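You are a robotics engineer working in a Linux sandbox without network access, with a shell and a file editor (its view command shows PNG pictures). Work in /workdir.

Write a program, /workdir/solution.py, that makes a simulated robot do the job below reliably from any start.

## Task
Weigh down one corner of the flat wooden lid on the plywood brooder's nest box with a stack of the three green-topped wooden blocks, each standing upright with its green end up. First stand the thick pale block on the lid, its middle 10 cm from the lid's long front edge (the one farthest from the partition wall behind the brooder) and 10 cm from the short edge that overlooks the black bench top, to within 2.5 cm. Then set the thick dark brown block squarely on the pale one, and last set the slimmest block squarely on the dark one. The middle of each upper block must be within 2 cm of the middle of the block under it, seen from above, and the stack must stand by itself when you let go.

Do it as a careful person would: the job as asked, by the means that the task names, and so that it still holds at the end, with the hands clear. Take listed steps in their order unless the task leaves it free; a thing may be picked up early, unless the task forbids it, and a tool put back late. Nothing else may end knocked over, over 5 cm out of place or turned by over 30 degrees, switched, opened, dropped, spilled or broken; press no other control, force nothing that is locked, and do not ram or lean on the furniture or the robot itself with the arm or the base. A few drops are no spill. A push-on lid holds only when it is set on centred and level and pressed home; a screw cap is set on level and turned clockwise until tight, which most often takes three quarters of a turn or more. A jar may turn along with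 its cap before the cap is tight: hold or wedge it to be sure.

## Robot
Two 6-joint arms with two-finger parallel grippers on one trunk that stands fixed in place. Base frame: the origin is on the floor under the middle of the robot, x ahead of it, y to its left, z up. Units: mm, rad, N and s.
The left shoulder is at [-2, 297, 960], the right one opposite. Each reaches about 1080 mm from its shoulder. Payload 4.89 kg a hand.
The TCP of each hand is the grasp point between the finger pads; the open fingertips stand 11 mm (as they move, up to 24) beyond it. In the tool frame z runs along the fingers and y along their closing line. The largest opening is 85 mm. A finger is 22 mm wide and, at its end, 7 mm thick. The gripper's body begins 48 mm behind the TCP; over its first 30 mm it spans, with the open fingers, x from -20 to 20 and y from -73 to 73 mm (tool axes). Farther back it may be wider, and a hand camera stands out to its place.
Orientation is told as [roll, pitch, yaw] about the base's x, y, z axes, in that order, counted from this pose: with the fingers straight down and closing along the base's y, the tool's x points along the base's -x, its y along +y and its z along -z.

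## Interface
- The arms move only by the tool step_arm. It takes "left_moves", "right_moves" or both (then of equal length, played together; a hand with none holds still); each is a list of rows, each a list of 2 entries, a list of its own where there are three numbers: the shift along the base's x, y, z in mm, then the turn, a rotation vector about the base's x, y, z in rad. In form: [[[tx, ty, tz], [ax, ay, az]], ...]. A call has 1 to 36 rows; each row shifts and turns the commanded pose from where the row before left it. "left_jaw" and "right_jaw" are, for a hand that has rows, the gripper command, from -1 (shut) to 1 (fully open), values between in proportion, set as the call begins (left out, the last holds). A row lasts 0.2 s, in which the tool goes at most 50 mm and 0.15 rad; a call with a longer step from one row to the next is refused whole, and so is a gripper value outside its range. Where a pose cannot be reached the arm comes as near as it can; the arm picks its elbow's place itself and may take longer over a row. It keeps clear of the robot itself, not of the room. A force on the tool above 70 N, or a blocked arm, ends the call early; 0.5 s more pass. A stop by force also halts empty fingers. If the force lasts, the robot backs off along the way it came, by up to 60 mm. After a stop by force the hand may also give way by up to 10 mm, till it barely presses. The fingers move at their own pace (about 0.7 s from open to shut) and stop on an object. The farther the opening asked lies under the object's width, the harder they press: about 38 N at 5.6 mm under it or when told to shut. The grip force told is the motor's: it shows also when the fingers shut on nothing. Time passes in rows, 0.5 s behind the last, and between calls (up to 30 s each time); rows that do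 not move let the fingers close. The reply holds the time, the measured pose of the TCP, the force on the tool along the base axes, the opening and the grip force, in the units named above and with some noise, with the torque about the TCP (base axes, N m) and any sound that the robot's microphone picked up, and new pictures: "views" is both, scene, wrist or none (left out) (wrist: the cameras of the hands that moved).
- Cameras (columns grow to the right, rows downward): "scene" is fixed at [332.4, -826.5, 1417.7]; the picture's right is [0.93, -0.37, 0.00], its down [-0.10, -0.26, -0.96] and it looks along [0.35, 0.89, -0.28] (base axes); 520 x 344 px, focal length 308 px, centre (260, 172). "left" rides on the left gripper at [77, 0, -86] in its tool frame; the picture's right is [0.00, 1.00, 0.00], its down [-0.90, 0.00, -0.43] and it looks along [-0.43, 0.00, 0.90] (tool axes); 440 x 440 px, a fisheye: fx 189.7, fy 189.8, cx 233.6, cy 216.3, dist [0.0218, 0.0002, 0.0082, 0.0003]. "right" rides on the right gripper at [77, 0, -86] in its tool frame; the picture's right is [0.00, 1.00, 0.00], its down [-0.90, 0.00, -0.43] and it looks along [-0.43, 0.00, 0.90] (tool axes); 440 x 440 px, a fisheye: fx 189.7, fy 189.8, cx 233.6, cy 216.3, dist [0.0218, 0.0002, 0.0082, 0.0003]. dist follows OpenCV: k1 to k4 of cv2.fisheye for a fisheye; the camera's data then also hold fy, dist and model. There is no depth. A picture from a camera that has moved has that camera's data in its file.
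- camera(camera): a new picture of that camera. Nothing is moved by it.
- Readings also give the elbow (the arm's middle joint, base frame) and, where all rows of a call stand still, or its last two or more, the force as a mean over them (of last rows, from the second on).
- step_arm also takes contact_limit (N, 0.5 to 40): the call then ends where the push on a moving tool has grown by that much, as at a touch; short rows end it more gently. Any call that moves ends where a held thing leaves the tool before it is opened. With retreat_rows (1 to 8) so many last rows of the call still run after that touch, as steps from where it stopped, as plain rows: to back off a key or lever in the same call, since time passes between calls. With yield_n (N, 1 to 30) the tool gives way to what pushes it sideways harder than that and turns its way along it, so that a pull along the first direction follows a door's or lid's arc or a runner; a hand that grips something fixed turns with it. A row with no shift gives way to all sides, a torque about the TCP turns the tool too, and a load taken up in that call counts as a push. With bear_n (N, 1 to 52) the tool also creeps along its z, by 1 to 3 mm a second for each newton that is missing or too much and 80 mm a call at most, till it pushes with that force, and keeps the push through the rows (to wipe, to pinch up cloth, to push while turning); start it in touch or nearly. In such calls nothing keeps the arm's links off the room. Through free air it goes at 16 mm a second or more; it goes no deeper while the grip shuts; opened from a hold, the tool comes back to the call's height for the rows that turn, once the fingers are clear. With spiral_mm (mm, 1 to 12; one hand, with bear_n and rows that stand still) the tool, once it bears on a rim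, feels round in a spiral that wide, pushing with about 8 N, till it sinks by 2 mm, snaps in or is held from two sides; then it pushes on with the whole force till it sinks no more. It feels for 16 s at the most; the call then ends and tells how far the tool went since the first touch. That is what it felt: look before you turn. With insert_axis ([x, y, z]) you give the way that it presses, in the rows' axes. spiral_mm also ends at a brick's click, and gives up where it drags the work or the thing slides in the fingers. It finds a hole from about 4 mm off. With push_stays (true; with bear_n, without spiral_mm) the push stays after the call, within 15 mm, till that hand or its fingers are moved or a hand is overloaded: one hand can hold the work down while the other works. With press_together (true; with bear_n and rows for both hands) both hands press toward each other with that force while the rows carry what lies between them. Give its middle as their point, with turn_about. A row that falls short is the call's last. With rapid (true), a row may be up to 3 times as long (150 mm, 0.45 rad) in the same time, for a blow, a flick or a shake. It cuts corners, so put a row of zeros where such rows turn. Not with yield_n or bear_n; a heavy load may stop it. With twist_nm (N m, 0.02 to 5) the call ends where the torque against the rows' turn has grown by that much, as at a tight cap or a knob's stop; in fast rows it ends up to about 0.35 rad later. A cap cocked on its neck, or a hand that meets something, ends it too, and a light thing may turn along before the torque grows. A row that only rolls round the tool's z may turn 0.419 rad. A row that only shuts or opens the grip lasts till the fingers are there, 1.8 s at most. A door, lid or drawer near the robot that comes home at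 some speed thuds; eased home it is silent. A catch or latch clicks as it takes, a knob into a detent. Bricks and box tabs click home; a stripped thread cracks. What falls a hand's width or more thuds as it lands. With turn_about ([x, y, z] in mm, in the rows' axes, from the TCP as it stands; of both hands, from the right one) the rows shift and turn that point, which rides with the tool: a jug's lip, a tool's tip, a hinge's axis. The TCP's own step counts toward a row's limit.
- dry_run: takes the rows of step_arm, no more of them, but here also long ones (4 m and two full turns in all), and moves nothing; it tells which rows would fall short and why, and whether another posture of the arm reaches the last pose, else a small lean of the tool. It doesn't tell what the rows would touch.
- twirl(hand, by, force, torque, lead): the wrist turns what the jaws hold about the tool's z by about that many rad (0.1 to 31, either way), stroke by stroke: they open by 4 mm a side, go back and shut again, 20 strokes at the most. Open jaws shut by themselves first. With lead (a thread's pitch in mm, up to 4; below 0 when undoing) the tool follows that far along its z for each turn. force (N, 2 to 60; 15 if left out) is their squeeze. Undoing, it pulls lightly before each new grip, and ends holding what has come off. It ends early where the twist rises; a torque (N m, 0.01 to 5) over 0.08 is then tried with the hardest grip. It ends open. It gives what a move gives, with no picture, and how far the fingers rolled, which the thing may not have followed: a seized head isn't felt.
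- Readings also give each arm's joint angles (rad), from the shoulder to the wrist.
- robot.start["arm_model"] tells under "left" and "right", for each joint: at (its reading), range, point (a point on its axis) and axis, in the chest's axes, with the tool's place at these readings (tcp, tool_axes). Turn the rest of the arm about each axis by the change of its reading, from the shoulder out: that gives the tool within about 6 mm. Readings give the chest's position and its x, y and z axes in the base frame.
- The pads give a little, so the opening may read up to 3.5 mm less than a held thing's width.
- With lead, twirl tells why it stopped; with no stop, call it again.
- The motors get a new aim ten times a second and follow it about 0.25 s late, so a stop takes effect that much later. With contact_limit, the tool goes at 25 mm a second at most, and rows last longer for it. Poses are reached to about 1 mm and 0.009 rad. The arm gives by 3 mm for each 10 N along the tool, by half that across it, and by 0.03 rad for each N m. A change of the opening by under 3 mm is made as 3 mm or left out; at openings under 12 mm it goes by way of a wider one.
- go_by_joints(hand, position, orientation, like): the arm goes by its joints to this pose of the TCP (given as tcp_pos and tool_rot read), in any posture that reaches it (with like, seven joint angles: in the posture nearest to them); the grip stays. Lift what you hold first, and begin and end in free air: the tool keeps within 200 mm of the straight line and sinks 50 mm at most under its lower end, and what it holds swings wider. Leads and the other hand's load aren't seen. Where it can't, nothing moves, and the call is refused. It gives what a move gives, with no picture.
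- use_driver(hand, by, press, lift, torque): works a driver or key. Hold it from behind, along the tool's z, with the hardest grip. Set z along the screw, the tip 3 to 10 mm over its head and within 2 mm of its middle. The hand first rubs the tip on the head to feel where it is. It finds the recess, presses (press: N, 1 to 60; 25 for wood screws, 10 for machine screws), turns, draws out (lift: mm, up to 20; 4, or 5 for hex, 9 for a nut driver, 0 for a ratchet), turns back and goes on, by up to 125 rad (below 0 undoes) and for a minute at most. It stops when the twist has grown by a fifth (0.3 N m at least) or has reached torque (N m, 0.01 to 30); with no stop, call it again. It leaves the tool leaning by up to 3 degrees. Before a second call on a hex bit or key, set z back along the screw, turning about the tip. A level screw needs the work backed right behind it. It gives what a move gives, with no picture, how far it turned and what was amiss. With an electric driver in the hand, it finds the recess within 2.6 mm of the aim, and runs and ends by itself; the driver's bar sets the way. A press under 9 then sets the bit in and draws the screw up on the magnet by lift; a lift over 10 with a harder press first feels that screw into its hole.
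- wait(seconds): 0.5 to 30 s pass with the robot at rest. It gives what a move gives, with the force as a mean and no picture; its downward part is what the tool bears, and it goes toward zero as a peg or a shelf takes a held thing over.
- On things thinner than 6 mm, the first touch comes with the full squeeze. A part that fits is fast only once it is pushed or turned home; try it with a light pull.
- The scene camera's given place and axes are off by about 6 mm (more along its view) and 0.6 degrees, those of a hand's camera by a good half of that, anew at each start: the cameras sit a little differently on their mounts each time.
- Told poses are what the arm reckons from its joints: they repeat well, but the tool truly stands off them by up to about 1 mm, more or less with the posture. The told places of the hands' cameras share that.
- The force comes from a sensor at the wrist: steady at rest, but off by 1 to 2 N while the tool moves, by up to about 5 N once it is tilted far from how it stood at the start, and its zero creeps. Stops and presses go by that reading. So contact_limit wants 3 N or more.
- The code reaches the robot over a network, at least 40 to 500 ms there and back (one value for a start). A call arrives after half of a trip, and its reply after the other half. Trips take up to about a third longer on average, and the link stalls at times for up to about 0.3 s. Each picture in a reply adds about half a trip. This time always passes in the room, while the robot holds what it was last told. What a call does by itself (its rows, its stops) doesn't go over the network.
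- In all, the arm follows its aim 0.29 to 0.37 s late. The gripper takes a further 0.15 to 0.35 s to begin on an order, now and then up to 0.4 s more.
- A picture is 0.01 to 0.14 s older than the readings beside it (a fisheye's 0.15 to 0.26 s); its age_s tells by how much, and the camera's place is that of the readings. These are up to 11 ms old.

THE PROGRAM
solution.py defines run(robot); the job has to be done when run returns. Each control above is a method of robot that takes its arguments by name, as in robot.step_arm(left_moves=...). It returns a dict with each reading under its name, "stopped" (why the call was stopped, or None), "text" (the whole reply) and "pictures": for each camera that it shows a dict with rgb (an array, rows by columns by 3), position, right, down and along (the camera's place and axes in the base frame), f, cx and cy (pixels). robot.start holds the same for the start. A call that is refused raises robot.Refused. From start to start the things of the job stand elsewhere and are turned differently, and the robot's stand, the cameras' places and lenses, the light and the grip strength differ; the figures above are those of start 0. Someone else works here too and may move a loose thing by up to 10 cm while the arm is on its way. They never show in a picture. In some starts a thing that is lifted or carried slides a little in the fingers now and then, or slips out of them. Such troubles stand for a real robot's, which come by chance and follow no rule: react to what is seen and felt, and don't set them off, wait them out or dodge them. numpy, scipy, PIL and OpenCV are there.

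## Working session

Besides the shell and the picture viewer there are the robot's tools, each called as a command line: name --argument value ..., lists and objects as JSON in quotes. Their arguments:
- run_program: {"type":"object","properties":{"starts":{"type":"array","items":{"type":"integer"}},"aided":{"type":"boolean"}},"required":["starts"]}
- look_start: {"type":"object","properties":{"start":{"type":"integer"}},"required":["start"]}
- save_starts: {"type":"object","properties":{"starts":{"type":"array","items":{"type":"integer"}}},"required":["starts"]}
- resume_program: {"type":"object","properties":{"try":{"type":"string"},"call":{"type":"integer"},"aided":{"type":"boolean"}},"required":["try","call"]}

Start 0 reads:
t: 0.0
left_tcp_pos: [371.4, 112.8, 1419.3]
left_tool_rot: [0.0, -0.002, 0.001]
left_wrist_force: [0.0, 0.0, 0.0]
left_wrist_torque: [0.0, 0.0, 0.0]
left_opening: 85.2
left_grasp_force: 0.1
left_joint angles: [0.468, 0.094, 0.0, 0.688, 0.782, 1.571, 0.468]
left_elbow: [92.9, 396.2, 1382.9]
right_tcp_pos: [330.2, -203.6, 1419.5]
right_tool_rot: [0.0, -0.002, 0.0]
right_wrist_force: [0.0, 0.0, 0.0]
right_wrist_torque: [0.0, 0.0, 0.0]
right_opening: 85.2
right_grasp_force: 0.2
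right_joint angles: [0.279, -0.131, 0.0, 0.906, 0.778, 1.571, 0.279]
right_elbow: [4.0, -428.9, 1381.1]
chest position: [0.0, 0.1, 960.2]
chest axes: [[1.0, -0.0004, 0.0], [0.0004, 1.0, 0.0], [0.0, 0.0, 1.0]]
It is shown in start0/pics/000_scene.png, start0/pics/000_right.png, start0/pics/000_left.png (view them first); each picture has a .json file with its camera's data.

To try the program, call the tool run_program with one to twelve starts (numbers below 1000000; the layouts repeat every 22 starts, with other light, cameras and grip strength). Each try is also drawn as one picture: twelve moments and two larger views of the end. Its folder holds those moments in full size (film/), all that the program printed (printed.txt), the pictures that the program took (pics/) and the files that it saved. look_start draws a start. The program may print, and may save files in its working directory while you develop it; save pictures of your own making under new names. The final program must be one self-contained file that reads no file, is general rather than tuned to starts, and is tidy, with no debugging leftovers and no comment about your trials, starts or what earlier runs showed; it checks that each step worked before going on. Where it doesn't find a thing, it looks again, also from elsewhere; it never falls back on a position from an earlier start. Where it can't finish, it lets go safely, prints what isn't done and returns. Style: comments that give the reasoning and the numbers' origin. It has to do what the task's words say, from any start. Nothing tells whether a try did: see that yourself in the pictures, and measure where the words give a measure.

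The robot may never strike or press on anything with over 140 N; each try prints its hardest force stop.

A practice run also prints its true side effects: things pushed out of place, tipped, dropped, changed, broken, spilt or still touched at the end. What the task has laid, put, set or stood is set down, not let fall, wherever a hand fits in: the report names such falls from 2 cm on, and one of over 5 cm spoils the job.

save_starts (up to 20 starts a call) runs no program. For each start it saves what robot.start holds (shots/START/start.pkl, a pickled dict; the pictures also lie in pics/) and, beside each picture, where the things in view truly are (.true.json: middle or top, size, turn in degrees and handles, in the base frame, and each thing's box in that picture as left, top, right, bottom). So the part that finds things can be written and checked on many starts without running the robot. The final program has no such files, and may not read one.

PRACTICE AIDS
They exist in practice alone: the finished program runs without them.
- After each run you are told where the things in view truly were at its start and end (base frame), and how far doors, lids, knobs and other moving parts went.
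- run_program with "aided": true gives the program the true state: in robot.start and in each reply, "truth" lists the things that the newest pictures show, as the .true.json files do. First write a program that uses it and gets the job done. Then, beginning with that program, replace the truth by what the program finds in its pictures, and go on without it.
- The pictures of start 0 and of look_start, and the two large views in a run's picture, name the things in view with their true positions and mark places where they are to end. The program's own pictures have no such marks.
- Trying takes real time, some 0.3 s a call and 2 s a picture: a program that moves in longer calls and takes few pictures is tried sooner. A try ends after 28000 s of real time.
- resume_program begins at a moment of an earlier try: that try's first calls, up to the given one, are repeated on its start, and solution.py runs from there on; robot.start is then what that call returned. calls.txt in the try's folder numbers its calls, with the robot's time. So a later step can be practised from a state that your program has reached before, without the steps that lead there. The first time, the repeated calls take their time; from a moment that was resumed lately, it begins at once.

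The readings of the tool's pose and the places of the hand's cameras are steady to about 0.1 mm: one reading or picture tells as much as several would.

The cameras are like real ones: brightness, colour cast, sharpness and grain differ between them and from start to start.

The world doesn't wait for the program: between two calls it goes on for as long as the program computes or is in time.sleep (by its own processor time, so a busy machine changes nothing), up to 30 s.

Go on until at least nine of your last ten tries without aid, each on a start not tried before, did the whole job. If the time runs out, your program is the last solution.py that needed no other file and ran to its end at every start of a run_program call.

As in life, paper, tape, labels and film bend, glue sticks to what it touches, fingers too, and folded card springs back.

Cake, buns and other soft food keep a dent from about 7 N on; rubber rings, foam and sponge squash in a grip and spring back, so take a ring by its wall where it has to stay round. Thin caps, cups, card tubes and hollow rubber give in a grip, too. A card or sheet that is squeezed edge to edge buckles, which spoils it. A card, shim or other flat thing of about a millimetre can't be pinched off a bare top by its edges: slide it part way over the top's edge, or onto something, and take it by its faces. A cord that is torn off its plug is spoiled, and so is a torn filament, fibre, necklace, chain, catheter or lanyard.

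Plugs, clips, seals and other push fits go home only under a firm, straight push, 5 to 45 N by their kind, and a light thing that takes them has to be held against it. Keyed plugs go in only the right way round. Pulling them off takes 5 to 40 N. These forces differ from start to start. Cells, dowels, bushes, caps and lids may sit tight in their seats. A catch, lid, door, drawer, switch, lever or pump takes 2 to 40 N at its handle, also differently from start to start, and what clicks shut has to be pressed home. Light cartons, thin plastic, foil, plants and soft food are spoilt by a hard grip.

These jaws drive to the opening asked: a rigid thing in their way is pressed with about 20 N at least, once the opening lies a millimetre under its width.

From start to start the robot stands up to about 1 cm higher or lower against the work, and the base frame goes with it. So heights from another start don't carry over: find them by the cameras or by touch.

```bash
cd /workdir; ls -laR . | head -50; cat start0/pics/*.json; nproc; python3 -c "import cv2, scipy, numpy; print(cv2.__version__, scipy.__version__, numpy.__version__)"
```

```text
.:
total 16
drwxr-xr-x  4 agent agent 4096 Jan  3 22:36 .
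drwxr-xr-x 22 root  root  4096 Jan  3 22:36 ..
drwxr-xr-x  2 agent agent 4096 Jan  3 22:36 pics
drwxr-xr-x  3 agent agent 4096 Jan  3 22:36 start0

./pics:
total 8
drwxr-xr-x 2 agent agent 4096 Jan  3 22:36 .
drwxr-xr-x 4 agent agent 4096 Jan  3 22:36 ..

./start0:
total 12
drwxr-xr-x 3 agent agent 4096 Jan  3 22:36 .
drwxr-xr-x 4 agent agent 4096 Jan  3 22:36 ..
drwxr-xr-x 2 agent agent 4096 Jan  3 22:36 pics

./start0/pics:
total 912
drwxr-xr-x 2 agent agent   4096 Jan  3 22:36 .
drwxr-xr-x 3 agent agent   4096 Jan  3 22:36 ..
-rw-r--r-- 1 agent agent    268 Jan  1  1970 000_left.json
-rw-r--r-- 1 agent agent 267259 Jan  1  1970 000_left.png
-rw-r--r-- 1 agent agent    269 Jan  1  1970 000_right.json
-rw-r--r-- 1 agent agent 295179 Jan  1  1970 000_right.png
-rw-r--r-- 1 agent agent    195 Jan  1  1970 000_scene.json
-rw-r--r-- 1 agent agent 342355 Jan  1  1970 000_scene.png
{"position": [293.9, 112.0, 1506.2], "right": [-0.0028, 1.0, 0.0003], "down": [0.9027, 0.0024, 0.4302], "along": [0.4302, 0.0014, -0.9027], "f": 189.7, "cx": 233.6, "cy": 216.3, "fy": 189.8, "dist": [0.0218, 0.0002, 0.0082, 0.0003], "model": "fisheye", "age_s": 0.199}{"position": [253.6, -203.5, 1506.3], "right": [-0.0012, 1.0, 0.0008], "down": [0.9021, 0.0007, 0.4314], "along": [0.4314, 0.0012, -0.9021], "f": 189.7, "cx": 233.6, "cy": 216.3, "fy": 189.8, "dist": [0.0218, 0.0002, 0.0082, 0.0003], "model": "fisheye", "age_s": 0.189}{"position": [332.4, -826.5, 1417.7], "right": [0.9302, -0.367, 0.0], "down": [-0.1038, -0.2631, -0.9592], "along": [0.352, 0.8923, -0.2828], "f": 308.4, "cx": 260.0, "cy": 172.0, "age_s": 0.121}2
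4.12.0 1.16.1 2.3.5
```

View /workdir/start0/pics/000_scene.png

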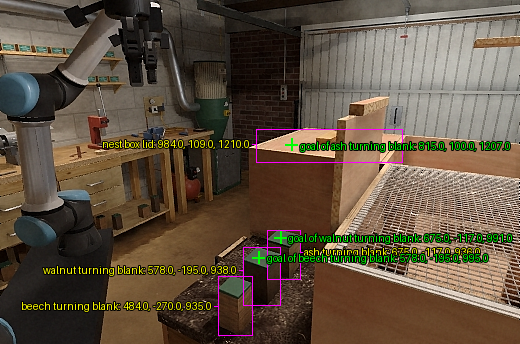

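View /workdir/start0/pics/000_right.png

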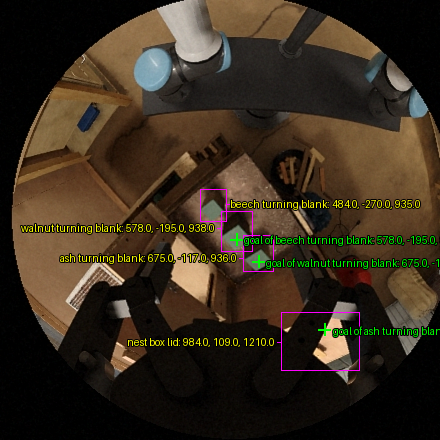

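View /workdir/start0/pics/000_left.png

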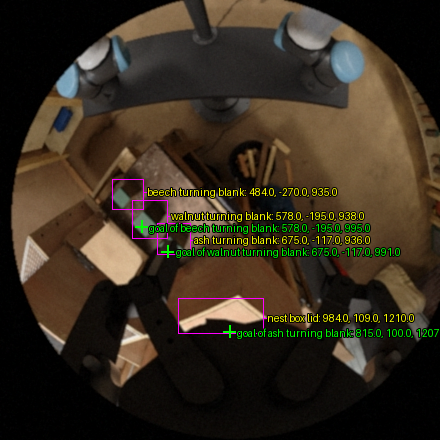

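save_starts --starts '[0,1,2,3,4,5,6,7,8,9,10,11,12,13,14,15,16,17,18,19]'

```text
shots/0: start.pkl, pics/000_scene.true.json, pics/000_right.true.json, pics/000_left.true.json
shots/1: start.pkl, pics/000_scene.true.json, pics/000_right.true.json, pics/000_left.true.json
shots/2: start.pkl, pics/000_scene.true.json, pics/000_right.true.json, pics/000_left.true.json
shots/3: start.pkl, pics/000_scene.true.json, pics/000_right.true.json, pics/000_left.true.json
shots/4: start.pkl, pics/000_scene.true.json, pics/000_right.true.json, pics/000_left.true.json
shots/5: start.pkl, pics/000_scene.true.json, pics/000_right.true.json, pics/000_left.true.json
shots/6: start.pkl, pics/000_scene.true.json, pics/000_right.true.json, pics/000_left.true.json
shots/7: start.pkl, pics/000_scene.true.json, pics/000_right.true.json, pics/000_left.true.json
shots/8: start.pkl, pics/000_scene.true.json, pics/000_right.true.json, pics/000_left.true.json
shots/9: start.pkl, pics/000_scene.true.json, pics/000_right.true.json, pics/000_left.true.json
shots/10: start.pkl, pics/000_scene.true.json, pics/000_right.true.json, pics/000_left.true.json
shots/11: start.pkl, pics/000_scene.true.json, pics/000_right.true.json, pics/000_left.true.json
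shots/12: start.pkl, pics/000_scene.true.json, pics/000_right.true.json, pics/000_left.true.json
shots/13: start.pkl, pics/000_scene.true.json, pics/000_right.true.json, pics/000_left.true.json
shots/14: start.pkl, pics/000_scene.true.json, pics/000_right.true.json, pics/000_left.true.json
shots/15: start.pkl, pics/000_scene.true.json, pics/000_right.true.json, pics/000_left.true.json
shots/16: start.pkl, pics/000_scene.true.json, pics/000_right.true.json, pics/000_left.true.json
shots/17: start.pkl, pics/000_scene.true.json, pics/000_right.true.json, pics/000_left.true.json
shots/18: start.pkl, pics/000_scene.true.json, pics/000_right.true.json, pics/000_left.true.json
shots/19: start.pkl, pics/000_scene.true.json, pics/000_right.true.json, pics/000_left.true.json
```

```bash
cd /workdir; ls -R shots/0; cat shots/0/pics/*.true.json; python3 -c "
import pickle
s=pickle.load(open('shots/0/start.pkl','rb'))
for k,v in s.items():
    if k=='pictures':
        for c,p in v.items(): print(c,{a:(b if a!='rgb' else b.shape) for a,b in p.items()})
    else: print(k,repr(v))
"
```

```text
shots/0:
pics
start.pkl

shots/0/pics:
000_left.json
000_left.png
000_left.true.json
000_right.json
000_right.png
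000_right.true.json
000_scene.json
000_scene.png
000_scene.true.json
{"time_s": 0.0, "things": [{"name": "ash turning blank", "centre": [675.0, -117.0, 936.0], "size": [72.0, 72.0, 103.0], "yaw": -141.0, "tilt": 0, "foot_top_z": [884.0, 988.0], "box": [157, 223, 190, 254]}, {"name": "nest box lid", "centre": [984.0, 109.0, 1210.0], "size": [475.0, 397.0, 39.0], "yaw": -141.0, "tilt": 0, "foot_top_z": [1191.0, 1230.0], "handles": [[961.0, 102.0, 1221.0]], "box": [178, 298, 263, 333]}, {"name": "walnut turning blank", "centre": [578.0, -195.0, 938.0], "size": [70.0, 70.0, 108.0], "yaw": -141.0, "tilt": 0, "foot_top_z": [884.0, 992.0], "box": [132, 200, 167, 238]}, {"name": "beech turning blank", "centre": [484.0, -270.0, 935.0], "size": [54.0, 54.0, 101.0], "yaw": -141.0, "tilt": 0, "foot_top_z": [884.0, 985.0], "box": [112, 179, 143, 209]}]}{"time_s": 0.0, "things": [{"name": "ash turning blank", "centre": [675.0, -117.0, 936.0], "size": [72.0, 72.0, 103.0], "yaw": -141.0, "tilt": 0, "foot_top_z": [884.0, 988.0], "box": [243, 235, 273, 271]}, {"name": "nest box lid", "centre": [984.0, 109.0, 1210.0], "size": [475.0, 397.0, 39.0], "yaw": -141.0, "tilt": 0, "foot_top_z": [1191.0, 1230.0], "handles": [[961.0, 102.0, 1221.0]], "box": [281, 312, 359, 370]}, {"name": "walnut turning blank", "centre": [578.0, -195.0, 938.0], "size": [70.0, 70.0, 108.0], "yaw": -141.0, "tilt": 0, "foot_top_z": [884.0, 992.0], "box": [221, 211, 252, 251]}, {"name": "beech turning blank", "centre": [484.0, -270.0, 935.0], "size": [54.0, 54.0, 101.0], "yaw": -141.0, "tilt": 0, "foot_top_z": [884.0, 985.0], "box": [200, 189, 226, 221]}]}{"time_s": 0.0, "things": [{"name": "ash turning blank", "centre": [675.0, -117.0, 936.0], "size": [72.0, 72.0, 103.0], "yaw": -141.0, "tilt": 0, "foot_top_z": [884.0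, 988.0], "box": [267, 230, 300, 279]}, {"name": "nest box lid", "centre": [984.0, 109.0, 1210.0], "size": [475.0, 397.0, 39.0], "yaw": -141.0, "tilt": 0, "foot_top_z": [1191.0, 1230.0], "handles": [[961.0, 102.0, 1221.0]], "box": [256, 129, 402, 162]}, {"name": "walnut turning blank", "centre": [578.0, -195.0, 938.0], "size": [70.0, 70.0, 108.0], "yaw": -141.0, "tilt": 0, "foot_top_z": [884.0, 992.0], "box": [243, 247, 280, 305]}, {"name": "beech turning blank", "centre": [484.0, -270.0, 935.0], "size": [54.0, 54.0, 101.0], "yaw": -141.0, "tilt": 0, "foot_top_z": [884.0, 985.0], "box": [218, 276, 252, 335]}]}stopped None
text 't: 0.0\nleft_tcp_pos: [371.4, 112.8, 1419.3]\nleft_tool_rot: [0.0, -0.002, 0.001]\nleft_wrist_force: [0.0, 0.0, 0.0]\nleft_wrist_torque: [0.0, 0.0, 0.0]\nleft_opening: 85.2\nleft_grasp_force: 0.1\nleft_joint angles: [0.468, 0.094, 0.0, 0.688, 0.782, 1.571, 0.468]\nleft_elbow: [92.9, 396.2, 1382.9]\nright_tcp_pos: [330.2, -203.6, 1419.5]\nright_tool_rot: [0.0, -0.002, 0.0]\nright_wrist_force: [0.0, 0.0, 0.0]\nright_wrist_torque: [0.0, 0.0, 0.0]\nright_opening: 85.2\nright_grasp_force: 0.2\nright_joint angles: [0.279, -0.131, 0.0, 0.906, 0.778, 1.571, 0.279]\nright_elbow: [4.0, -428.9, 1381.1]\nchest position: [0.0, 0.1, 960.2]\nchest axes: [[1.0, -0.0004, 0.0], [0.0004, 1.0, 0.0], [0.0, 0.0, 1.0]]'
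t 0.0
left_tcp_pos [371.4, 112.8, 1419.3]
left_tool_rot [0.0, -0.002, 0.001]
left_wrist_force [0.0, 0.0, 0.0]
left_wrist_torque [0.0, 0.0, 0.0]
left_opening 85.2
left_grasp_force 0.1
left_joint angles [0.468, 0.094, 0.0, 0.688, 0.782, 1.571, 0.468]
left_elbow [92.9, 396.2, 1382.9]
right_tcp_pos [330.2, -203.6, 1419.5]
right_tool_rot [0.0, -0.002, 0.0]
right_wrist_force [0.0, 0.0, 0.0]
right_wrist_torque [0.0, 0.0, 0.0]
right_opening 85.2
right_grasp_force 0.2
right_joint angles [0.279, -0.131, 0.0, 0.906, 0.778, 1.571, 0.279]
right_elbow [4.0, -428.9, 1381.1]
chest position [0.0, 0.1, 960.2]
chest axes [[1.0, -0.0004, 0.0], [0.0004, 1.0, 0.0], [0.0, 0.0, 1.0]]
scene {'position': array([ 332.4, -826.5, 1417.7]), 'right': array([ 0.9302, -0.367 ,  0.    ]), 'down': array([-0.1038, -0.2631, -0.9592]), 'along': array([ 0.352 ,  0.8923, -0.2828]), 'f': 308.4, 'cx': 260.0, 'cy': 172.0, 'age_s': 0.121, 'rgb': (344, 520, 3)}
right {'position': array([ 253.6, -203.5, 1506.3]), 'right': array([-1.2e-03,  1.0e+00,  8.0e-04]), 'down': array([9.021e-01, 7.000e-04, 4.314e-01]), 'along': array([ 0.4314,  0.0012, -0.9021]), 'f': 189.7, 'cx': 233.6, 'cy': 216.3, 'fy': 189.8, 'dist': array([0.0218, 0.0002, 0.0082, 0.0003]), 'model': 'fisheye', 'age_s': 0.189, 'rgb': (440, 440, 3)}
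left {'position': array([ 293.9,  112. , 1506.2]), 'right': array([-2.8e-03,  1.0e+00,  3.0e-04]), 'down': array([0.9027, 0.0024, 0.4302]), 'along': array([ 0.4302,  0.0014, -0.9027]), 'f': 189.7, 'cx': 233.6, 'cy': 216.3, 'fy': 189.8, 'dist': array([0.0218, 0.0002, 0.0082, 0.0003]), 'model': 'fisheye', 'age_s': 0.199, 'rgb': (440, 440, 3)}
arm_model {'left': {'at': [0.46705, 0.09407, 0.0, 0.68731, 0.78278, 1.5708, 0.46862], 'range': [[-2.96706, 2.96706], [-1.65806, 1.95477], [0.0, 0.0], [0.03491, 2.86234], [-1.15192, 4.76475], [-2.96706, 2.96706], [-3.05433, 3.05433]], 'point': [[60.0, 420.0, 0.0], [-2.1, 296.8, 0.0], [-2.1, 296.8, 0.0], [92.5, 395.8, 423.1], [339.0, 271.5, 701.4], [281.9, 158.1, 701.4], [371.3, 113.0, 601.5]], 'axis': [[0.0, 0.0, -1.0], [0.4502, 0.8929, 0.0], [0.0, 0.0, 0.0], [0.4502, 0.8929, 0.0], [-0.4502, -0.8929, 0.0], [0.8929, -0.4502, 0.0013], [-0.0012, 0.0005, 1.0]], 'slides': [False, False, False, False, False, False, False], 'tcp': [371.4, 112.9, 459.5], 'tool_axes': [[-1.0, -0.0015, -0.0012], [-0.0015, 1.0, -0.0005], [0.0012, -0.0005, -1.0]]}, 'right': {'at': [0.27908, -0.13107, 0.0, 0.90652, 0.77772, 1.57132, 0.27908], 'range': [[-2.96706, 2.96706], [-1.65806, 1.95477], [0.0, 0.0], [0.03491, 2.86234], [-1.15192, 4.76475], [-2.96706, 2.96706], [-3.05433, 3.05433]], 'point': [[60.0, -420.0, 0.0], [22.0, -287.3, 0.0], [22.0, -287.3, 0.0], [4.6, -428.6, 421.4], [268.4, -353.0, 701.3], [233.5, -230.9, 701.3], [329.8, -203.3, 601.5]], 'axis': [[0.0, 0.0, 1.0], [-0.2755, 0.9613, 0.0], [0.0, 0.0, 0.0], [-0.2755, 0.9613, 0.0], [0.2755, -0.9613, 0.0], [-0.9613, -0.2755, -0.0023], [0.0024, 0.0001, -1.0]], 'slides': [False, False, False, False, False, False, False], 'tcp': [330.2, -203.3, 459.5], 'tool_axes': [[-1.0, -0.0001, -0.0024], [-0.0001, 1.0, 0.0001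], [0.0024, 0.0001, -1.0]]}}
```

```bash
cd /workdir; python3 -c "
import pickle,json,glob
for i in range(20):
    s=pickle.load(open(f'shots/{i}/start.pkl','rb'))
    print(i,s['left_tcp_pos'],s['right_tcp_pos'],s['pictures']['scene']['position'],s['pictures']['scene']['along'], s.get('chest position'))
    T={}
    for f in glob.glob(f'shots/{i}/pics/*.true.json'):
        j=json.load(open(f))
        for t in (j if isinstance(j,list) else j.get('things',j)):
            T[t['name']]=t
    for n,t in sorted(T.items()): print('   ',{k:v for k,v in t.items() if k!='box'})
"
```

```text
0 [371.4, 112.8, 1419.3] [330.2, -203.6, 1419.5] [ 332.4 -826.5 1417.7] [ 0.352   0.8923 -0.2828] [0.0, 0.1, 960.2]
    {'name': 'ash turning blank', 'centre': [675.0, -117.0, 936.0], 'size': [72.0, 72.0, 103.0], 'yaw': -141.0, 'tilt': 0, 'foot_top_z': [884.0, 988.0]}
    {'name': 'beech turning blank', 'centre': [484.0, -270.0, 935.0], 'size': [54.0, 54.0, 101.0], 'yaw': -141.0, 'tilt': 0, 'foot_top_z': [884.0, 985.0]}
    {'name': 'nest box lid', 'centre': [984.0, 109.0, 1210.0], 'size': [475.0, 397.0, 39.0], 'yaw': -141.0, 'tilt': 0, 'foot_top_z': [1191.0, 1230.0], 'handles': [[961.0, 102.0, 1221.0]]}
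    {'name': 'walnut turning blank', 'centre': [578.0, -195.0, 938.0], 'size': [70.0, 70.0, 108.0], 'yaw': -141.0, 'tilt': 0, 'foot_top_z': [884.0, 992.0]}
1 [321.1, 217.4, 1419.4] [378.8, -82.8, 1419.7] [ 452.2 -623.3 1475.7] [ 0.1384  0.9333 -0.3315] [-0.0, -0.1, 960.1]
    {'name': 'ash turning blank', 'centre': [685.0, 154.0, 937.0], 'size': [72.0, 72.0, 103.0], 'yaw': -128.0, 'tilt': 0, 'foot_top_z': [885.0, 988.0]}
    {'name': 'beech turning blank', 'centre': [533.0, -38.0, 935.0], 'size': [54.0, 54.0, 101.0], 'yaw': -128.0, 'tilt': 0, 'foot_top_z': [885.0, 986.0]}
    {'name': 'brooder door', 'centre': [786.0, -77.0, 1242.0], 'handles': [[789.0, -80.0, 1373.0]], 'moves': 'slides', 'axis': [0.0, 0.0, 1.0], 'now': 199.4, 'shut_open': [0.0, 250.0]}
    {'name': 'nest box lid', 'centre': [935.0, 444.0, 1211.0], 'size': [475.0, 397.0, 39.0], 'yaw': -128.0, 'tilt': 0, 'foot_top_z': [1191.0, 1230.0], 'handles': [[914.0, 432.0, 1221.0]]}
    {'name': 'walnut turning blank', 'centre': [608.0, 56.0, 939.0], 'size': [70.0, 70.0, 108.0], 'yaw': -128.0, 'tilt': 0, 'foot_top_z': [885.0, 993.0]}
2 [355.4, 155.4, 1415.9] [366.2, -128.5, 1415.7] [ 182.   896.4 1606.3] [ 0.6488 -0.6857 -0.3299] [0.1, -0.0, 960.0]
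    {'name': 'ash turning blank', 'centre': [745.0, 71.0, 933.0], 'size': [72.0, 72.0, 103.0], 'yaw': -134.0, 'tilt': 0, 'foot_top_z': [881.0, 984.0]}
    {'name': 'beech turning blank', 'centre': [576.0, -105.0, 931.0], 'size': [54.0, 54.0, 101.0], 'yaw': -134.0, 'tilt': 0, 'foot_top_z': [881.0, 982.0]}
    {'name': 'nest box lid', 'centre': [1022.0, 336.0, 1207.0], 'size': [475.0, 397.0, 39.0], 'yaw': -134.0, 'tilt': 0, 'foot_top_z': [1187.0, 1226.0], 'handles': [[1000.0, 325.0, 1217.0]]}
    {'name': 'walnut turning blank', 'centre': [659.0, -19.0, 935.0], 'size': [70.0, 70.0, 108.0], 'yaw': -134.0, 'tilt': 0, 'foot_top_z': [881.0, 989.0]}
3 [364.8, 132.7, 1442.0] [333.7, -197.7, 1409.4] [ 239.8 -706.4 1469.6] [ 0.4773  0.8075 -0.3466] [0.1, 0.0, 960.0]
    {'name': 'ash turning blank', 'centre': [697.0, -44.0, 926.0], 'size': [72.0, 72.0, 103.0], 'yaw': -136.0, 'tilt': 0, 'foot_top_z': [875.0, 978.0]}
    {'name': 'beech turning blank', 'centre': [521.0, -214.0, 925.0], 'size': [54.0, 54.0, 101.0], 'yaw': -136.0, 'tilt': 0, 'foot_top_z': [875.0, 976.0]}
    {'name': 'nest box lid', 'centre': [984.0, 210.0, 1201.0], 'size': [475.0, 397.0, 39.0], 'yaw': -136.0, 'tilt': 0, 'foot_top_z': [1181.0, 1220.0], 'handles': [[961.0, 200.0, 1211.0]]}
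    {'name': 'walnut turning blank', 'centre': [607.0, -131.0, 929.0], 'size': [70.0, 70.0, 108.0], 'yaw': -136.0, 'tilt': 0, 'foot_top_z': [875.0, 983.0]}
4 [372.6, 109.2, 1412.2] [340.3, -185.6, 1412.3] [-130.7 -795.9 1659.8] [ 0.6068  0.6456 -0.4637] [-0.2, -0.0, 960.0]
    {'name': 'ash turning blank', 'centre': [705.0, -70.0, 929.0], 'size': [72.0, 72.0, 103.0], 'yaw': -134.0, 'tilt': 0, 'foot_top_z': [877.0, 981.0]}
    {'name': 'beech turning blank', 'centre': [535.0, -247.0, 928.0], 'size': [54.0, 54.0, 101.0], 'yaw': -134.0, 'tilt': 0, 'foot_top_z': [877.0, 978.0]}
    {'name': 'nest box lid', 'centre': [982.0, 194.0, 1203.0], 'size': [475.0, 397.0, 39.0], 'yaw': -134.0, 'tilt': 0, 'foot_top_z': [1184.0, 1223.0], 'handles': [[960.0, 184.0, 1214.0]]}
    {'name': 'walnut turning blank', 'centre': [618.0, -160.0, 931.0], 'size': [70.0, 70.0, 108.0], 'yaw': -134.0, 'tilt': 0, 'foot_top_z': [877.0, 985.0]}
5 [372.3, 109.5, 1408.5] [338.7, -188.5, 1435.6] [ 390.5 -801.4 1539.3] [ 0.267   0.8715 -0.4114] [-0.0, 0.1, 960.0]
    {'name': 'ash turning blank', 'centre': [713.0, -124.0, 926.0], 'size': [72.0, 72.0, 103.0], 'yaw': -141.0, 'tilt': 0, 'foot_top_z': [874.0, 978.0]}
    {'name': 'beech turning blank', 'centre': [523.0, -279.0, 925.0], 'size': [54.0, 54.0, 101.0], 'yaw': -141.0, 'tilt': 0, 'foot_top_z': [874.0, 975.0]}
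    {'name': 'nest box lid', 'centre': [1020.0, 105.0, 1200.0], 'size': [475.0, 397.0, 39.0], 'yaw': -141.0, 'tilt': 0, 'foot_top_z': [1181.0, 1220.0], 'handles': [[997.0, 97.0, 1211.0]]}
    {'name': 'walnut turning blank', 'centre': [616.0, -203.0, 928.0], 'size': [70.0, 70.0, 108.0], 'yaw': -141.0, 'tilt': 0, 'foot_top_z': [874.0, 982.0]}
6 [375.4, 96.7, 1407.7] [338.9, -188.1, 1432.4] [ 309.6 -717.5 1554.7] [ 0.2942  0.8558 -0.4254] [0.1, 0.1, 959.9]
    {'name': 'ash turning blank', 'centre': [672.0, -36.0, 925.0], 'size': [72.0, 72.0, 103.0], 'yaw': -135.0, 'tilt': 0, 'foot_top_z': [873.0, 977.0]}
    {'name': 'beech turning blank', 'centre': [498.0, -209.0, 924.0], 'size': [54.0, 54.0, 101.0], 'yaw': -135.0, 'tilt': 0, 'foot_top_z': [873.0, 974.0]}
    {'name': 'nest box lid', 'centre': [954.0, 222.0, 1199.0], 'size': [475.0, 397.0, 39.0], 'yaw': -135.0, 'tilt': 0, 'foot_top_z': [1180.0, 1219.0], 'handles': [[932.0, 212.0, 1210.0]]}
    {'name': 'walnut turning blank', 'centre': [583.0, -124.0, 927.0], 'size': [70.0, 70.0, 108.0], 'yaw': -135.0, 'tilt': 0, 'foot_top_z': [873.0, 981.0]}
7 [337.8, 191.1, 1408.8] [367.4, -124.9, 1441.8] [ 151.4 -535.  1507.7] [ 0.6182  0.6868 -0.3823] [0.1, 0.1, 959.8]
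    {'name': 'ash turning blank', 'centre': [736.0, 38.0, 925.0], 'size': [72.0, 72.0, 103.0], 'yaw': -129.0, 'tilt': 0, 'foot_top_z': [874.0, 977.0]}
    {'name': 'beech turning blank', 'centre': [581.0, -152.0, 924.0], 'size': [54.0, 54.0, 101.0], 'yaw': -129.0, 'tilt': 0, 'foot_top_z': [874.0, 975.0]}
    {'name': 'nest box lid', 'centre': [990.0, 325.0, 1200.0], 'size': [475.0, 397.0, 39.0], 'yaw': -129.0, 'tilt': 0, 'foot_top_z': [1180.0, 1219.0], 'handles': [[969.0, 312.0, 1210.0]]}
    {'name': 'walnut turning blank', 'centre': [657.0, -59.0, 928.0], 'size': [70.0, 70.0, 108.0], 'yaw': -129.0, 'tilt': 0, 'foot_top_z': [874.0, 982.0]}
8 [371.9, 113.3, 1411.4] [347.2, -174.1, 1411.8] [ 383.   950.7 1619.9] [ 0.4484 -0.8269 -0.3393] [0.1, 0.1, 960.1]
    {'name': 'ash turning blank', 'centre': [727.0, -15.0, 929.0], 'size': [72.0, 72.0, 103.0], 'yaw': -130.0, 'tilt': 0, 'foot_top_z': [877.0, 980.0]}
    {'name': 'beech turning blank', 'centre': [570.0, -204.0, 927.0], 'size': [54.0, 54.0, 101.0], 'yaw': -130.0, 'tilt': 0, 'foot_top_z': [877.0, 978.0]}
    {'name': 'nest box lid', 'centre': [984.0, 268.0, 1203.0], 'size': [475.0, 397.0, 39.0], 'yaw': -130.0, 'tilt': 0, 'foot_top_z': [1183.0, 1222.0], 'handles': [[962.0, 256.0, 1213.0]]}
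    {'name': 'walnut turning blank', 'centre': [647.0, -112.0, 931.0], 'size': [70.0, 70.0, 108.0], 'yaw': -130.0, 'tilt': 0, 'foot_top_z': [877.0, 985.0]}
9 [376.5, 92.0, 1415.5] [340.7, -184.9, 1415.2] [ 182.8  806.  1630.6] [ 0.5638 -0.7383 -0.3702] [0.1, 0.0, 959.9]
    {'name': 'ash turning blank', 'centre': [616.0, -24.0, 933.0], 'size': [72.0, 72.0, 103.0], 'yaw': -139.0, 'tilt': 0, 'foot_top_z': [881.0, 984.0]}
    {'name': 'beech turning blank', 'centre': [431.0, -185.0, 931.0], 'size': [54.0, 54.0, 101.0], 'yaw': -139.0, 'tilt': 0, 'foot_top_z': [881.0, 982.0]}
    {'name': 'brooder door', 'centre': [672.0, -269.0, 1238.0], 'handles': [[674.0, -273.0, 1369.0]], 'moves': 'slides', 'axis': [0.0, 0.0, 1.0], 'now': 199.4, 'shut_open': [0.0, 250.0]}
    {'name': 'brooder door bolt', 'centre': [590.0, -314.0, 1117.0], 'handles': [[586.0, -298.0, 1117.0]], 'moves': 'slides', 'axis': [0.75, 0.66, 0.0], 'now': 0.0, 'shut_open': [0.0, 22.0]}
    {'name': 'nest box lid', 'centre': [915.0, 215.0, 1207.0], 'size': [475.0, 397.0, 39.0], 'yaw': -139.0, 'tilt': 0, 'foot_top_z': [1187.0, 1226.0], 'handles': [[892.0, 207.0, 1217.0]]}
    {'name': 'walnut turning blank', 'centre': [521.0, -106.0, 935.0], 'size': [70.0, 70.0, 108.0], 'yaw': -139.0, 'tilt': 0, 'foot_top_z': [881.0, 989.0]}
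10 [341.2, 185.7, 1407.4] [370.3, -113.0, 1407.5] [ 340.5 -586.3 1567.9] [ 0.3263  0.8326 -0.4475] [-0.0, -0.1, 959.9]
    {'name': 'ash turning blank', 'centre': [668.0, 103.0, 924.0], 'size': [72.0, 72.0, 103.0], 'yaw': -128.0, 'tilt': 0, 'foot_top_z': [872.0, 976.0]}
    {'name': 'beech turning blank', 'centre': [516.0, -89.0, 923.0], 'size': [54.0, 54.0, 101.0], 'yaw': -128.0, 'tilt': 0, 'foot_top_z': [872.0, 973.0]}
    {'name': 'brooder door', 'centre': [769.0, -128.0, 1229.0], 'handles': [[772.0, -131.0, 1360.0]], 'moves': 'slides', 'axis': [0.0, 0.0, 1.0], 'now': 199.4, 'shut_open': [0.0, 250.0]}
    {'name': 'brooder door bolt', 'centre': [697.0, -187.0, 1108.0], 'handles': [[689.0, -172.0, 1108.0]], 'moves': 'slides', 'axis': [0.62, 0.78, 0.0], 'now': 0.0, 'shut_open': [0.0, 22.0]}
    {'name': 'nest box lid', 'centre': [918.0, 393.0, 1198.0], 'size': [475.0, 397.0, 39.0], 'yaw': -128.0, 'tilt': 0, 'foot_top_z': [1179.0, 1218.0], 'handles': [[897.0, 381.0, 1209.0]]}
    {'name': 'walnut turning blank', 'centre': [591.0, 5.0, 926.0], 'size': [70.0, 70.0, 108.0], 'yaw': -128.0, 'tilt': 0, 'foot_top_z': [872.0, 980.0]}
11 [372.8, 105.4, 1405.5] [337.6, -191.4, 1405.7] [ 513.5 -763.8 1614.7] [ 0.112   0.8791 -0.4633] [0.0, 0.0, 960.1]
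    {'name': 'ash turning blank', 'centre': [716.0, -20.0, 923.0], 'size': [72.0, 72.0, 103.0], 'yaw': -131.0, 'tilt': 0, 'foot_top_z': [871.0, 974.0]}
    {'name': 'beech turning blank', 'centre': [554.0, -204.0, 921.0], 'size': [54.0, 54.0, 101.0], 'yaw': -131.0, 'tilt': 0, 'foot_top_z': [871.0, 972.0]}
    {'name': 'nest box lid', 'centre': [982.0, 256.0, 1197.0], 'size': [475.0, 397.0, 39.0], 'yaw': -131.0, 'tilt': 0, 'foot_top_z': [1177.0, 1216.0], 'handles': [[960.0, 244.0, 1207.0]]}
    {'name': 'walnut turning blank', 'centre': [634.0, -114.0, 925.0], 'size': [70.0, 70.0, 108.0], 'yaw': -131.0, 'tilt': 0, 'foot_top_z': [871.0, 979.0]}
12 [383.3, 62.3, 1418.6] [306.2, -238.3, 1448.2] [ 254.6 -754.6 1647.9] [ 0.4696  0.7287 -0.4985] [0.1, -0.1, 960.1]
    {'name': 'ash turning blank', 'centre': [710.0, -148.0, 936.0], 'size': [72.0, 72.0, 103.0], 'yaw': -138.0, 'tilt': 0, 'foot_top_z': [884.0, 987.0]}
    {'name': 'beech turning blank', 'centre': [529.0, -313.0, 934.0], 'size': [54.0, 54.0, 101.0], 'yaw': -138.0, 'tilt': 0, 'foot_top_z': [884.0, 985.0]}
    {'name': 'nest box lid', 'centre': [1004.0, 98.0, 1210.0], 'size': [475.0, 397.0, 39.0], 'yaw': -138.0, 'tilt': 0, 'foot_top_z': [1190.0, 1229.0], 'handles': [[981.0, 89.0, 1220.0]]}
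    {'name': 'walnut turning blank', 'centre': [618.0, -232.0, 938.0], 'size': [70.0, 70.0, 108.0], 'yaw': -138.0, 'tilt': 0, 'foot_top_z': [884.0, 992.0]}
13 [357.6, 150.9, 1416.3] [365.4, -130.2, 1416.6] [  36.8  824.6 1553. ] [ 0.6782 -0.6753 -0.2899] [-0.1, -0.1, 960.0]
    {'name': 'ash turning blank', 'centre': [598.0, 29.0, 934.0], 'size': [72.0, 72.0, 103.0], 'yaw': -133.0, 'tilt': 0, 'foot_top_z': [882.0, 985.0]}
    {'name': 'beech turning blank', 'centre': [431.0, -151.0, 932.0], 'size': [54.0, 54.0, 101.0], 'yaw': -133.0, 'tilt': 0, 'foot_top_z': [882.0, 983.0]}
    {'name': 'brooder door', 'centre': [680.0, -209.0, 1239.0], 'handles': [[682.0, -212.0, 1370.0]], 'moves': 'slides', 'axis': [0.0, 0.0, 1.0], 'now': 199.4, 'shut_open': [0.0, 250.0]}
    {'name': 'brooder door bolt', 'centre': [603.0, -262.0, 1118.0], 'handles': [[597.0, -247.0, 1118.0]], 'moves': 'slides', 'axis': [0.68, 0.73, 0.0], 'now': 0.0, 'shut_open': [0.0, 22.0]}
    {'name': 'nest box lid', 'centre': [870.0, 299.0, 1208.0], 'size': [475.0, 397.0, 39.0], 'yaw': -133.0, 'tilt': 0, 'foot_top_z': [1188.0, 1227.0], 'handles': [[848.0, 288.0, 1218.0]]}
    {'name': 'walnut turning blank', 'centre': [513.0, -63.0, 936.0], 'size': [70.0, 70.0, 108.0], 'yaw': -133.0, 'tilt': 0, 'foot_top_z': [882.0, 990.0]}
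14 [364.4, 134.6, 1421.0] [355.5, -155.4, 1421.3] [ 517.7 -725.2 1631.2] [ 0.0606  0.8725 -0.4848] [-0.2, 0.0, 959.8]
    {'name': 'ash turning blank', 'centre': [703.0, -26.0, 938.0], 'size': [72.0, 72.0, 103.0], 'yaw': -129.0, 'tilt': 0, 'foot_top_z': [887.0, 990.0]}
    {'name': 'beech turning blank', 'centre': [549.0, -217.0, 937.0], 'size': [54.0, 54.0, 101.0], 'yaw': -129.0, 'tilt': 0, 'foot_top_z': [887.0, 988.0]}
    {'name': 'nest box lid', 'centre': [956.0, 261.0, 1213.0], 'size': [475.0, 397.0, 39.0], 'yaw': -129.0, 'tilt': 0, 'foot_top_z': [1193.0, 1232.0], 'handles': [[935.0, 248.0, 1223.0]]}
    {'name': 'walnut turning blank', 'centre': [624.0, -123.0, 941.0], 'size': [70.0, 70.0, 108.0], 'yaw': -129.0, 'tilt': 0, 'foot_top_z': [887.0, 995.0]}
15 [368.9, 119.6, 1406.0] [359.3, -146.3, 1439.0] [ 407.5 -707.9 1593.8] [ 0.2253  0.8616 -0.4548] [0.2, 0.1, 960.1]
    {'name': 'ash turning blank', 'centre': [654.0, 8.0, 923.0], 'size': [72.0, 72.0, 103.0], 'yaw': -138.0, 'tilt': 0, 'foot_top_z': [871.0, 975.0]}
    {'name': 'beech turning blank', 'centre': [472.0, -156.0, 922.0], 'size': [54.0, 54.0, 101.0], 'yaw': -138.0, 'tilt': 0, 'foot_top_z': [871.0, 972.0]}
    {'name': 'brooder door', 'centre': [715.0, -236.0, 1228.0], 'handles': [[717.0, -240.0, 1359.0]], 'moves': 'slides', 'axis': [0.0, 0.0, 1.0], 'now': 199.4, 'shut_open': [0.0, 250.0]}
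    {'name': 'nest box lid', 'centre': [949.0, 252.0, 1197.0], 'size': [475.0, 397.0, 39.0], 'yaw': -138.0, 'tilt': 0, 'foot_top_z': [1178.0, 1217.0], 'handles': [[926.0, 243.0, 1208.0]]}
    {'name': 'walnut turning blank', 'centre': [561.0, -76.0, 925.0], 'size': [70.0, 70.0, 108.0], 'yaw': -138.0, 'tilt': 0, 'foot_top_z': [871.0, 979.0]}
16 [363.0, 136.9, 1418.3] [333.1, -198.7, 1418.1] [ -275.1 -1171.6  1825.9] [ 0.5602  0.7357 -0.3806] [-0.2, -0.2, 960.1]
    {'name': 'ash turning blank', 'centre': [708.0, -44.0, 935.0], 'size': [72.0, 72.0, 103.0], 'yaw': -135.0, 'tilt': 0, 'foot_top_z': [883.0, 987.0]}
    {'name': 'beech turning blank', 'centre': [535.0, -218.0, 934.0], 'size': [54.0, 54.0, 101.0], 'yaw': -135.0, 'tilt': 0, 'foot_top_z': [884.0, 984.0]}
    {'name': 'nest box lid', 'centre': [989.0, 216.0, 1209.0], 'size': [475.0, 397.0, 39.0], 'yaw': -135.0, 'tilt': 0, 'foot_top_z': [1190.0, 1229.0], 'handles': [[966.0, 205.0, 1220.0]]}
    {'name': 'walnut turning blank', 'centre': [620.0, -133.0, 937.0], 'size': [70.0, 70.0, 108.0], 'yaw': -135.0, 'tilt': 0, 'foot_top_z': [884.0, 991.0]}
17 [362.0, 139.7, 1408.4] [343.0, -181.8, 1408.5] [ 165.4  840.9 1622.3] [ 0.6218 -0.6982 -0.3548] [-0.0, -0.2, 959.8]
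    {'name': 'ash turning blank', 'centre': [690.0, 2.0, 925.0], 'size': [72.0, 72.0, 103.0], 'yaw': -128.0, 'tilt': 0, 'foot_top_z': [874.0, 977.0]}
    {'name': 'beech turning blank', 'centre': [537.0, -190.0, 924.0], 'size': [54.0, 54.0, 101.0], 'yaw': -128.0, 'tilt': 0, 'foot_top_z': [874.0, 975.0]}
    {'name': 'nest box lid', 'centre': [940.0, 291.0, 1200.0], 'size': [475.0, 397.0, 39.0], 'yaw': -128.0, 'tilt': 0, 'foot_top_z': [1180.0, 1219.0], 'handles': [[919.0, 279.0, 1210.0]]}
    {'name': 'walnut turning blank', 'centre': [612.0, -96.0, 928.0], 'size': [70.0, 70.0, 108.0], 'yaw': -128.0, 'tilt': 0, 'foot_top_z': [874.0, 982.0]}
18 [357.8, 150.6, 1411.6] [372.2, -111.1, 1410.9] [ 191.2 -562.3 1450.9] [ 0.5762  0.7488 -0.3274] [0.1, 0.0, 960.0]
    {'name': 'ash turning blank', 'centre': [736.0, 59.0, 928.0], 'size': [72.0, 72.0, 103.0], 'yaw': -133.0, 'tilt': 0, 'foot_top_z': [877.0, 980.0]}
    {'name': 'beech turning blank', 'centre': [570.0, -121.0, 927.0], 'size': [54.0, 54.0, 101.0], 'yaw': -133.0, 'tilt': 0, 'foot_top_z': [877.0, 978.0]}
    {'name': 'nest box lid', 'centre': [1007.0, 329.0, 1203.0], 'size': [475.0, 397.0, 39.0], 'yaw': -133.0, 'tilt': 0, 'foot_top_z': [1183.0, 1222.0], 'handles': [[985.0, 318.0, 1213.0]]}
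    {'name': 'walnut turning blank', 'centre': [651.0, -33.0, 931.0], 'size': [70.0, 70.0, 108.0], 'yaw': -133.0, 'tilt': 0, 'foot_top_z': [877.0, 985.0]}
19 [368.0, 125.4, 1418.7] [338.0, -190.9, 1418.3] [ 377.8 -788.  1464.8] [ 0.2899  0.9034 -0.3161] [0.1, -0.2, 959.9]
    {'name': 'ash turning blank', 'centre': [733.0, -53.0, 936.0], 'size': [72.0, 72.0, 103.0], 'yaw': -139.0, 'tilt': 0, 'foot_top_z': [884.0, 988.0]}
    {'name': 'beech turning blank', 'centre': [547.0, -212.0, 935.0], 'size': [54.0, 54.0, 101.0], 'yaw': -139.0, 'tilt': 0, 'foot_top_z': [884.0, 985.0]}
    {'name': 'nest box lid', 'centre': [1035.0, 184.0, 1210.0], 'size': [475.0, 397.0, 39.0], 'yaw': -139.0, 'tilt': 0, 'foot_top_z': [1191.0, 1230.0], 'handles': [[1012.0, 175.0, 1221.0]]}
    {'name': 'walnut turning blank', 'centre': [638.0, -134.0, 938.0], 'size': [70.0, 70.0, 108.0], 'yaw': -139.0, 'tilt': 0, 'foot_top_z': [884.0, 992.0]}
```

```bash
cd /workdir; mkdir -p v; python3 -c "
import pickle,cv2,numpy as np
def L(i,c):
    s=pickle.load(open(f'shots/{i}/start.pkl','rb')); return s['pictures'][c]['rgb'][:,:,::-1]
rows=[np.hstack([L(i,'scene') for i in r]) for r in [(0,1,2),(3,4,7),(8,9,11),(12,13,16)]]
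cv2.imwrite('v/scenes.png',np.vstack(rows))
cv2.imwrite('v/s13.png',cv2.resize(L(13,'scene'),None,fx=3,fy=3,interpolation=cv2.INTER_CUBIC))
cv2.imwrite('v/h13.png',cv2.resize(np.hstack([L(13,'left'),L(13,'right')]),None,fx=2,fy=2,interpolation=cv2.INTER_CUBIC))
"
```

```text
(no output)
```

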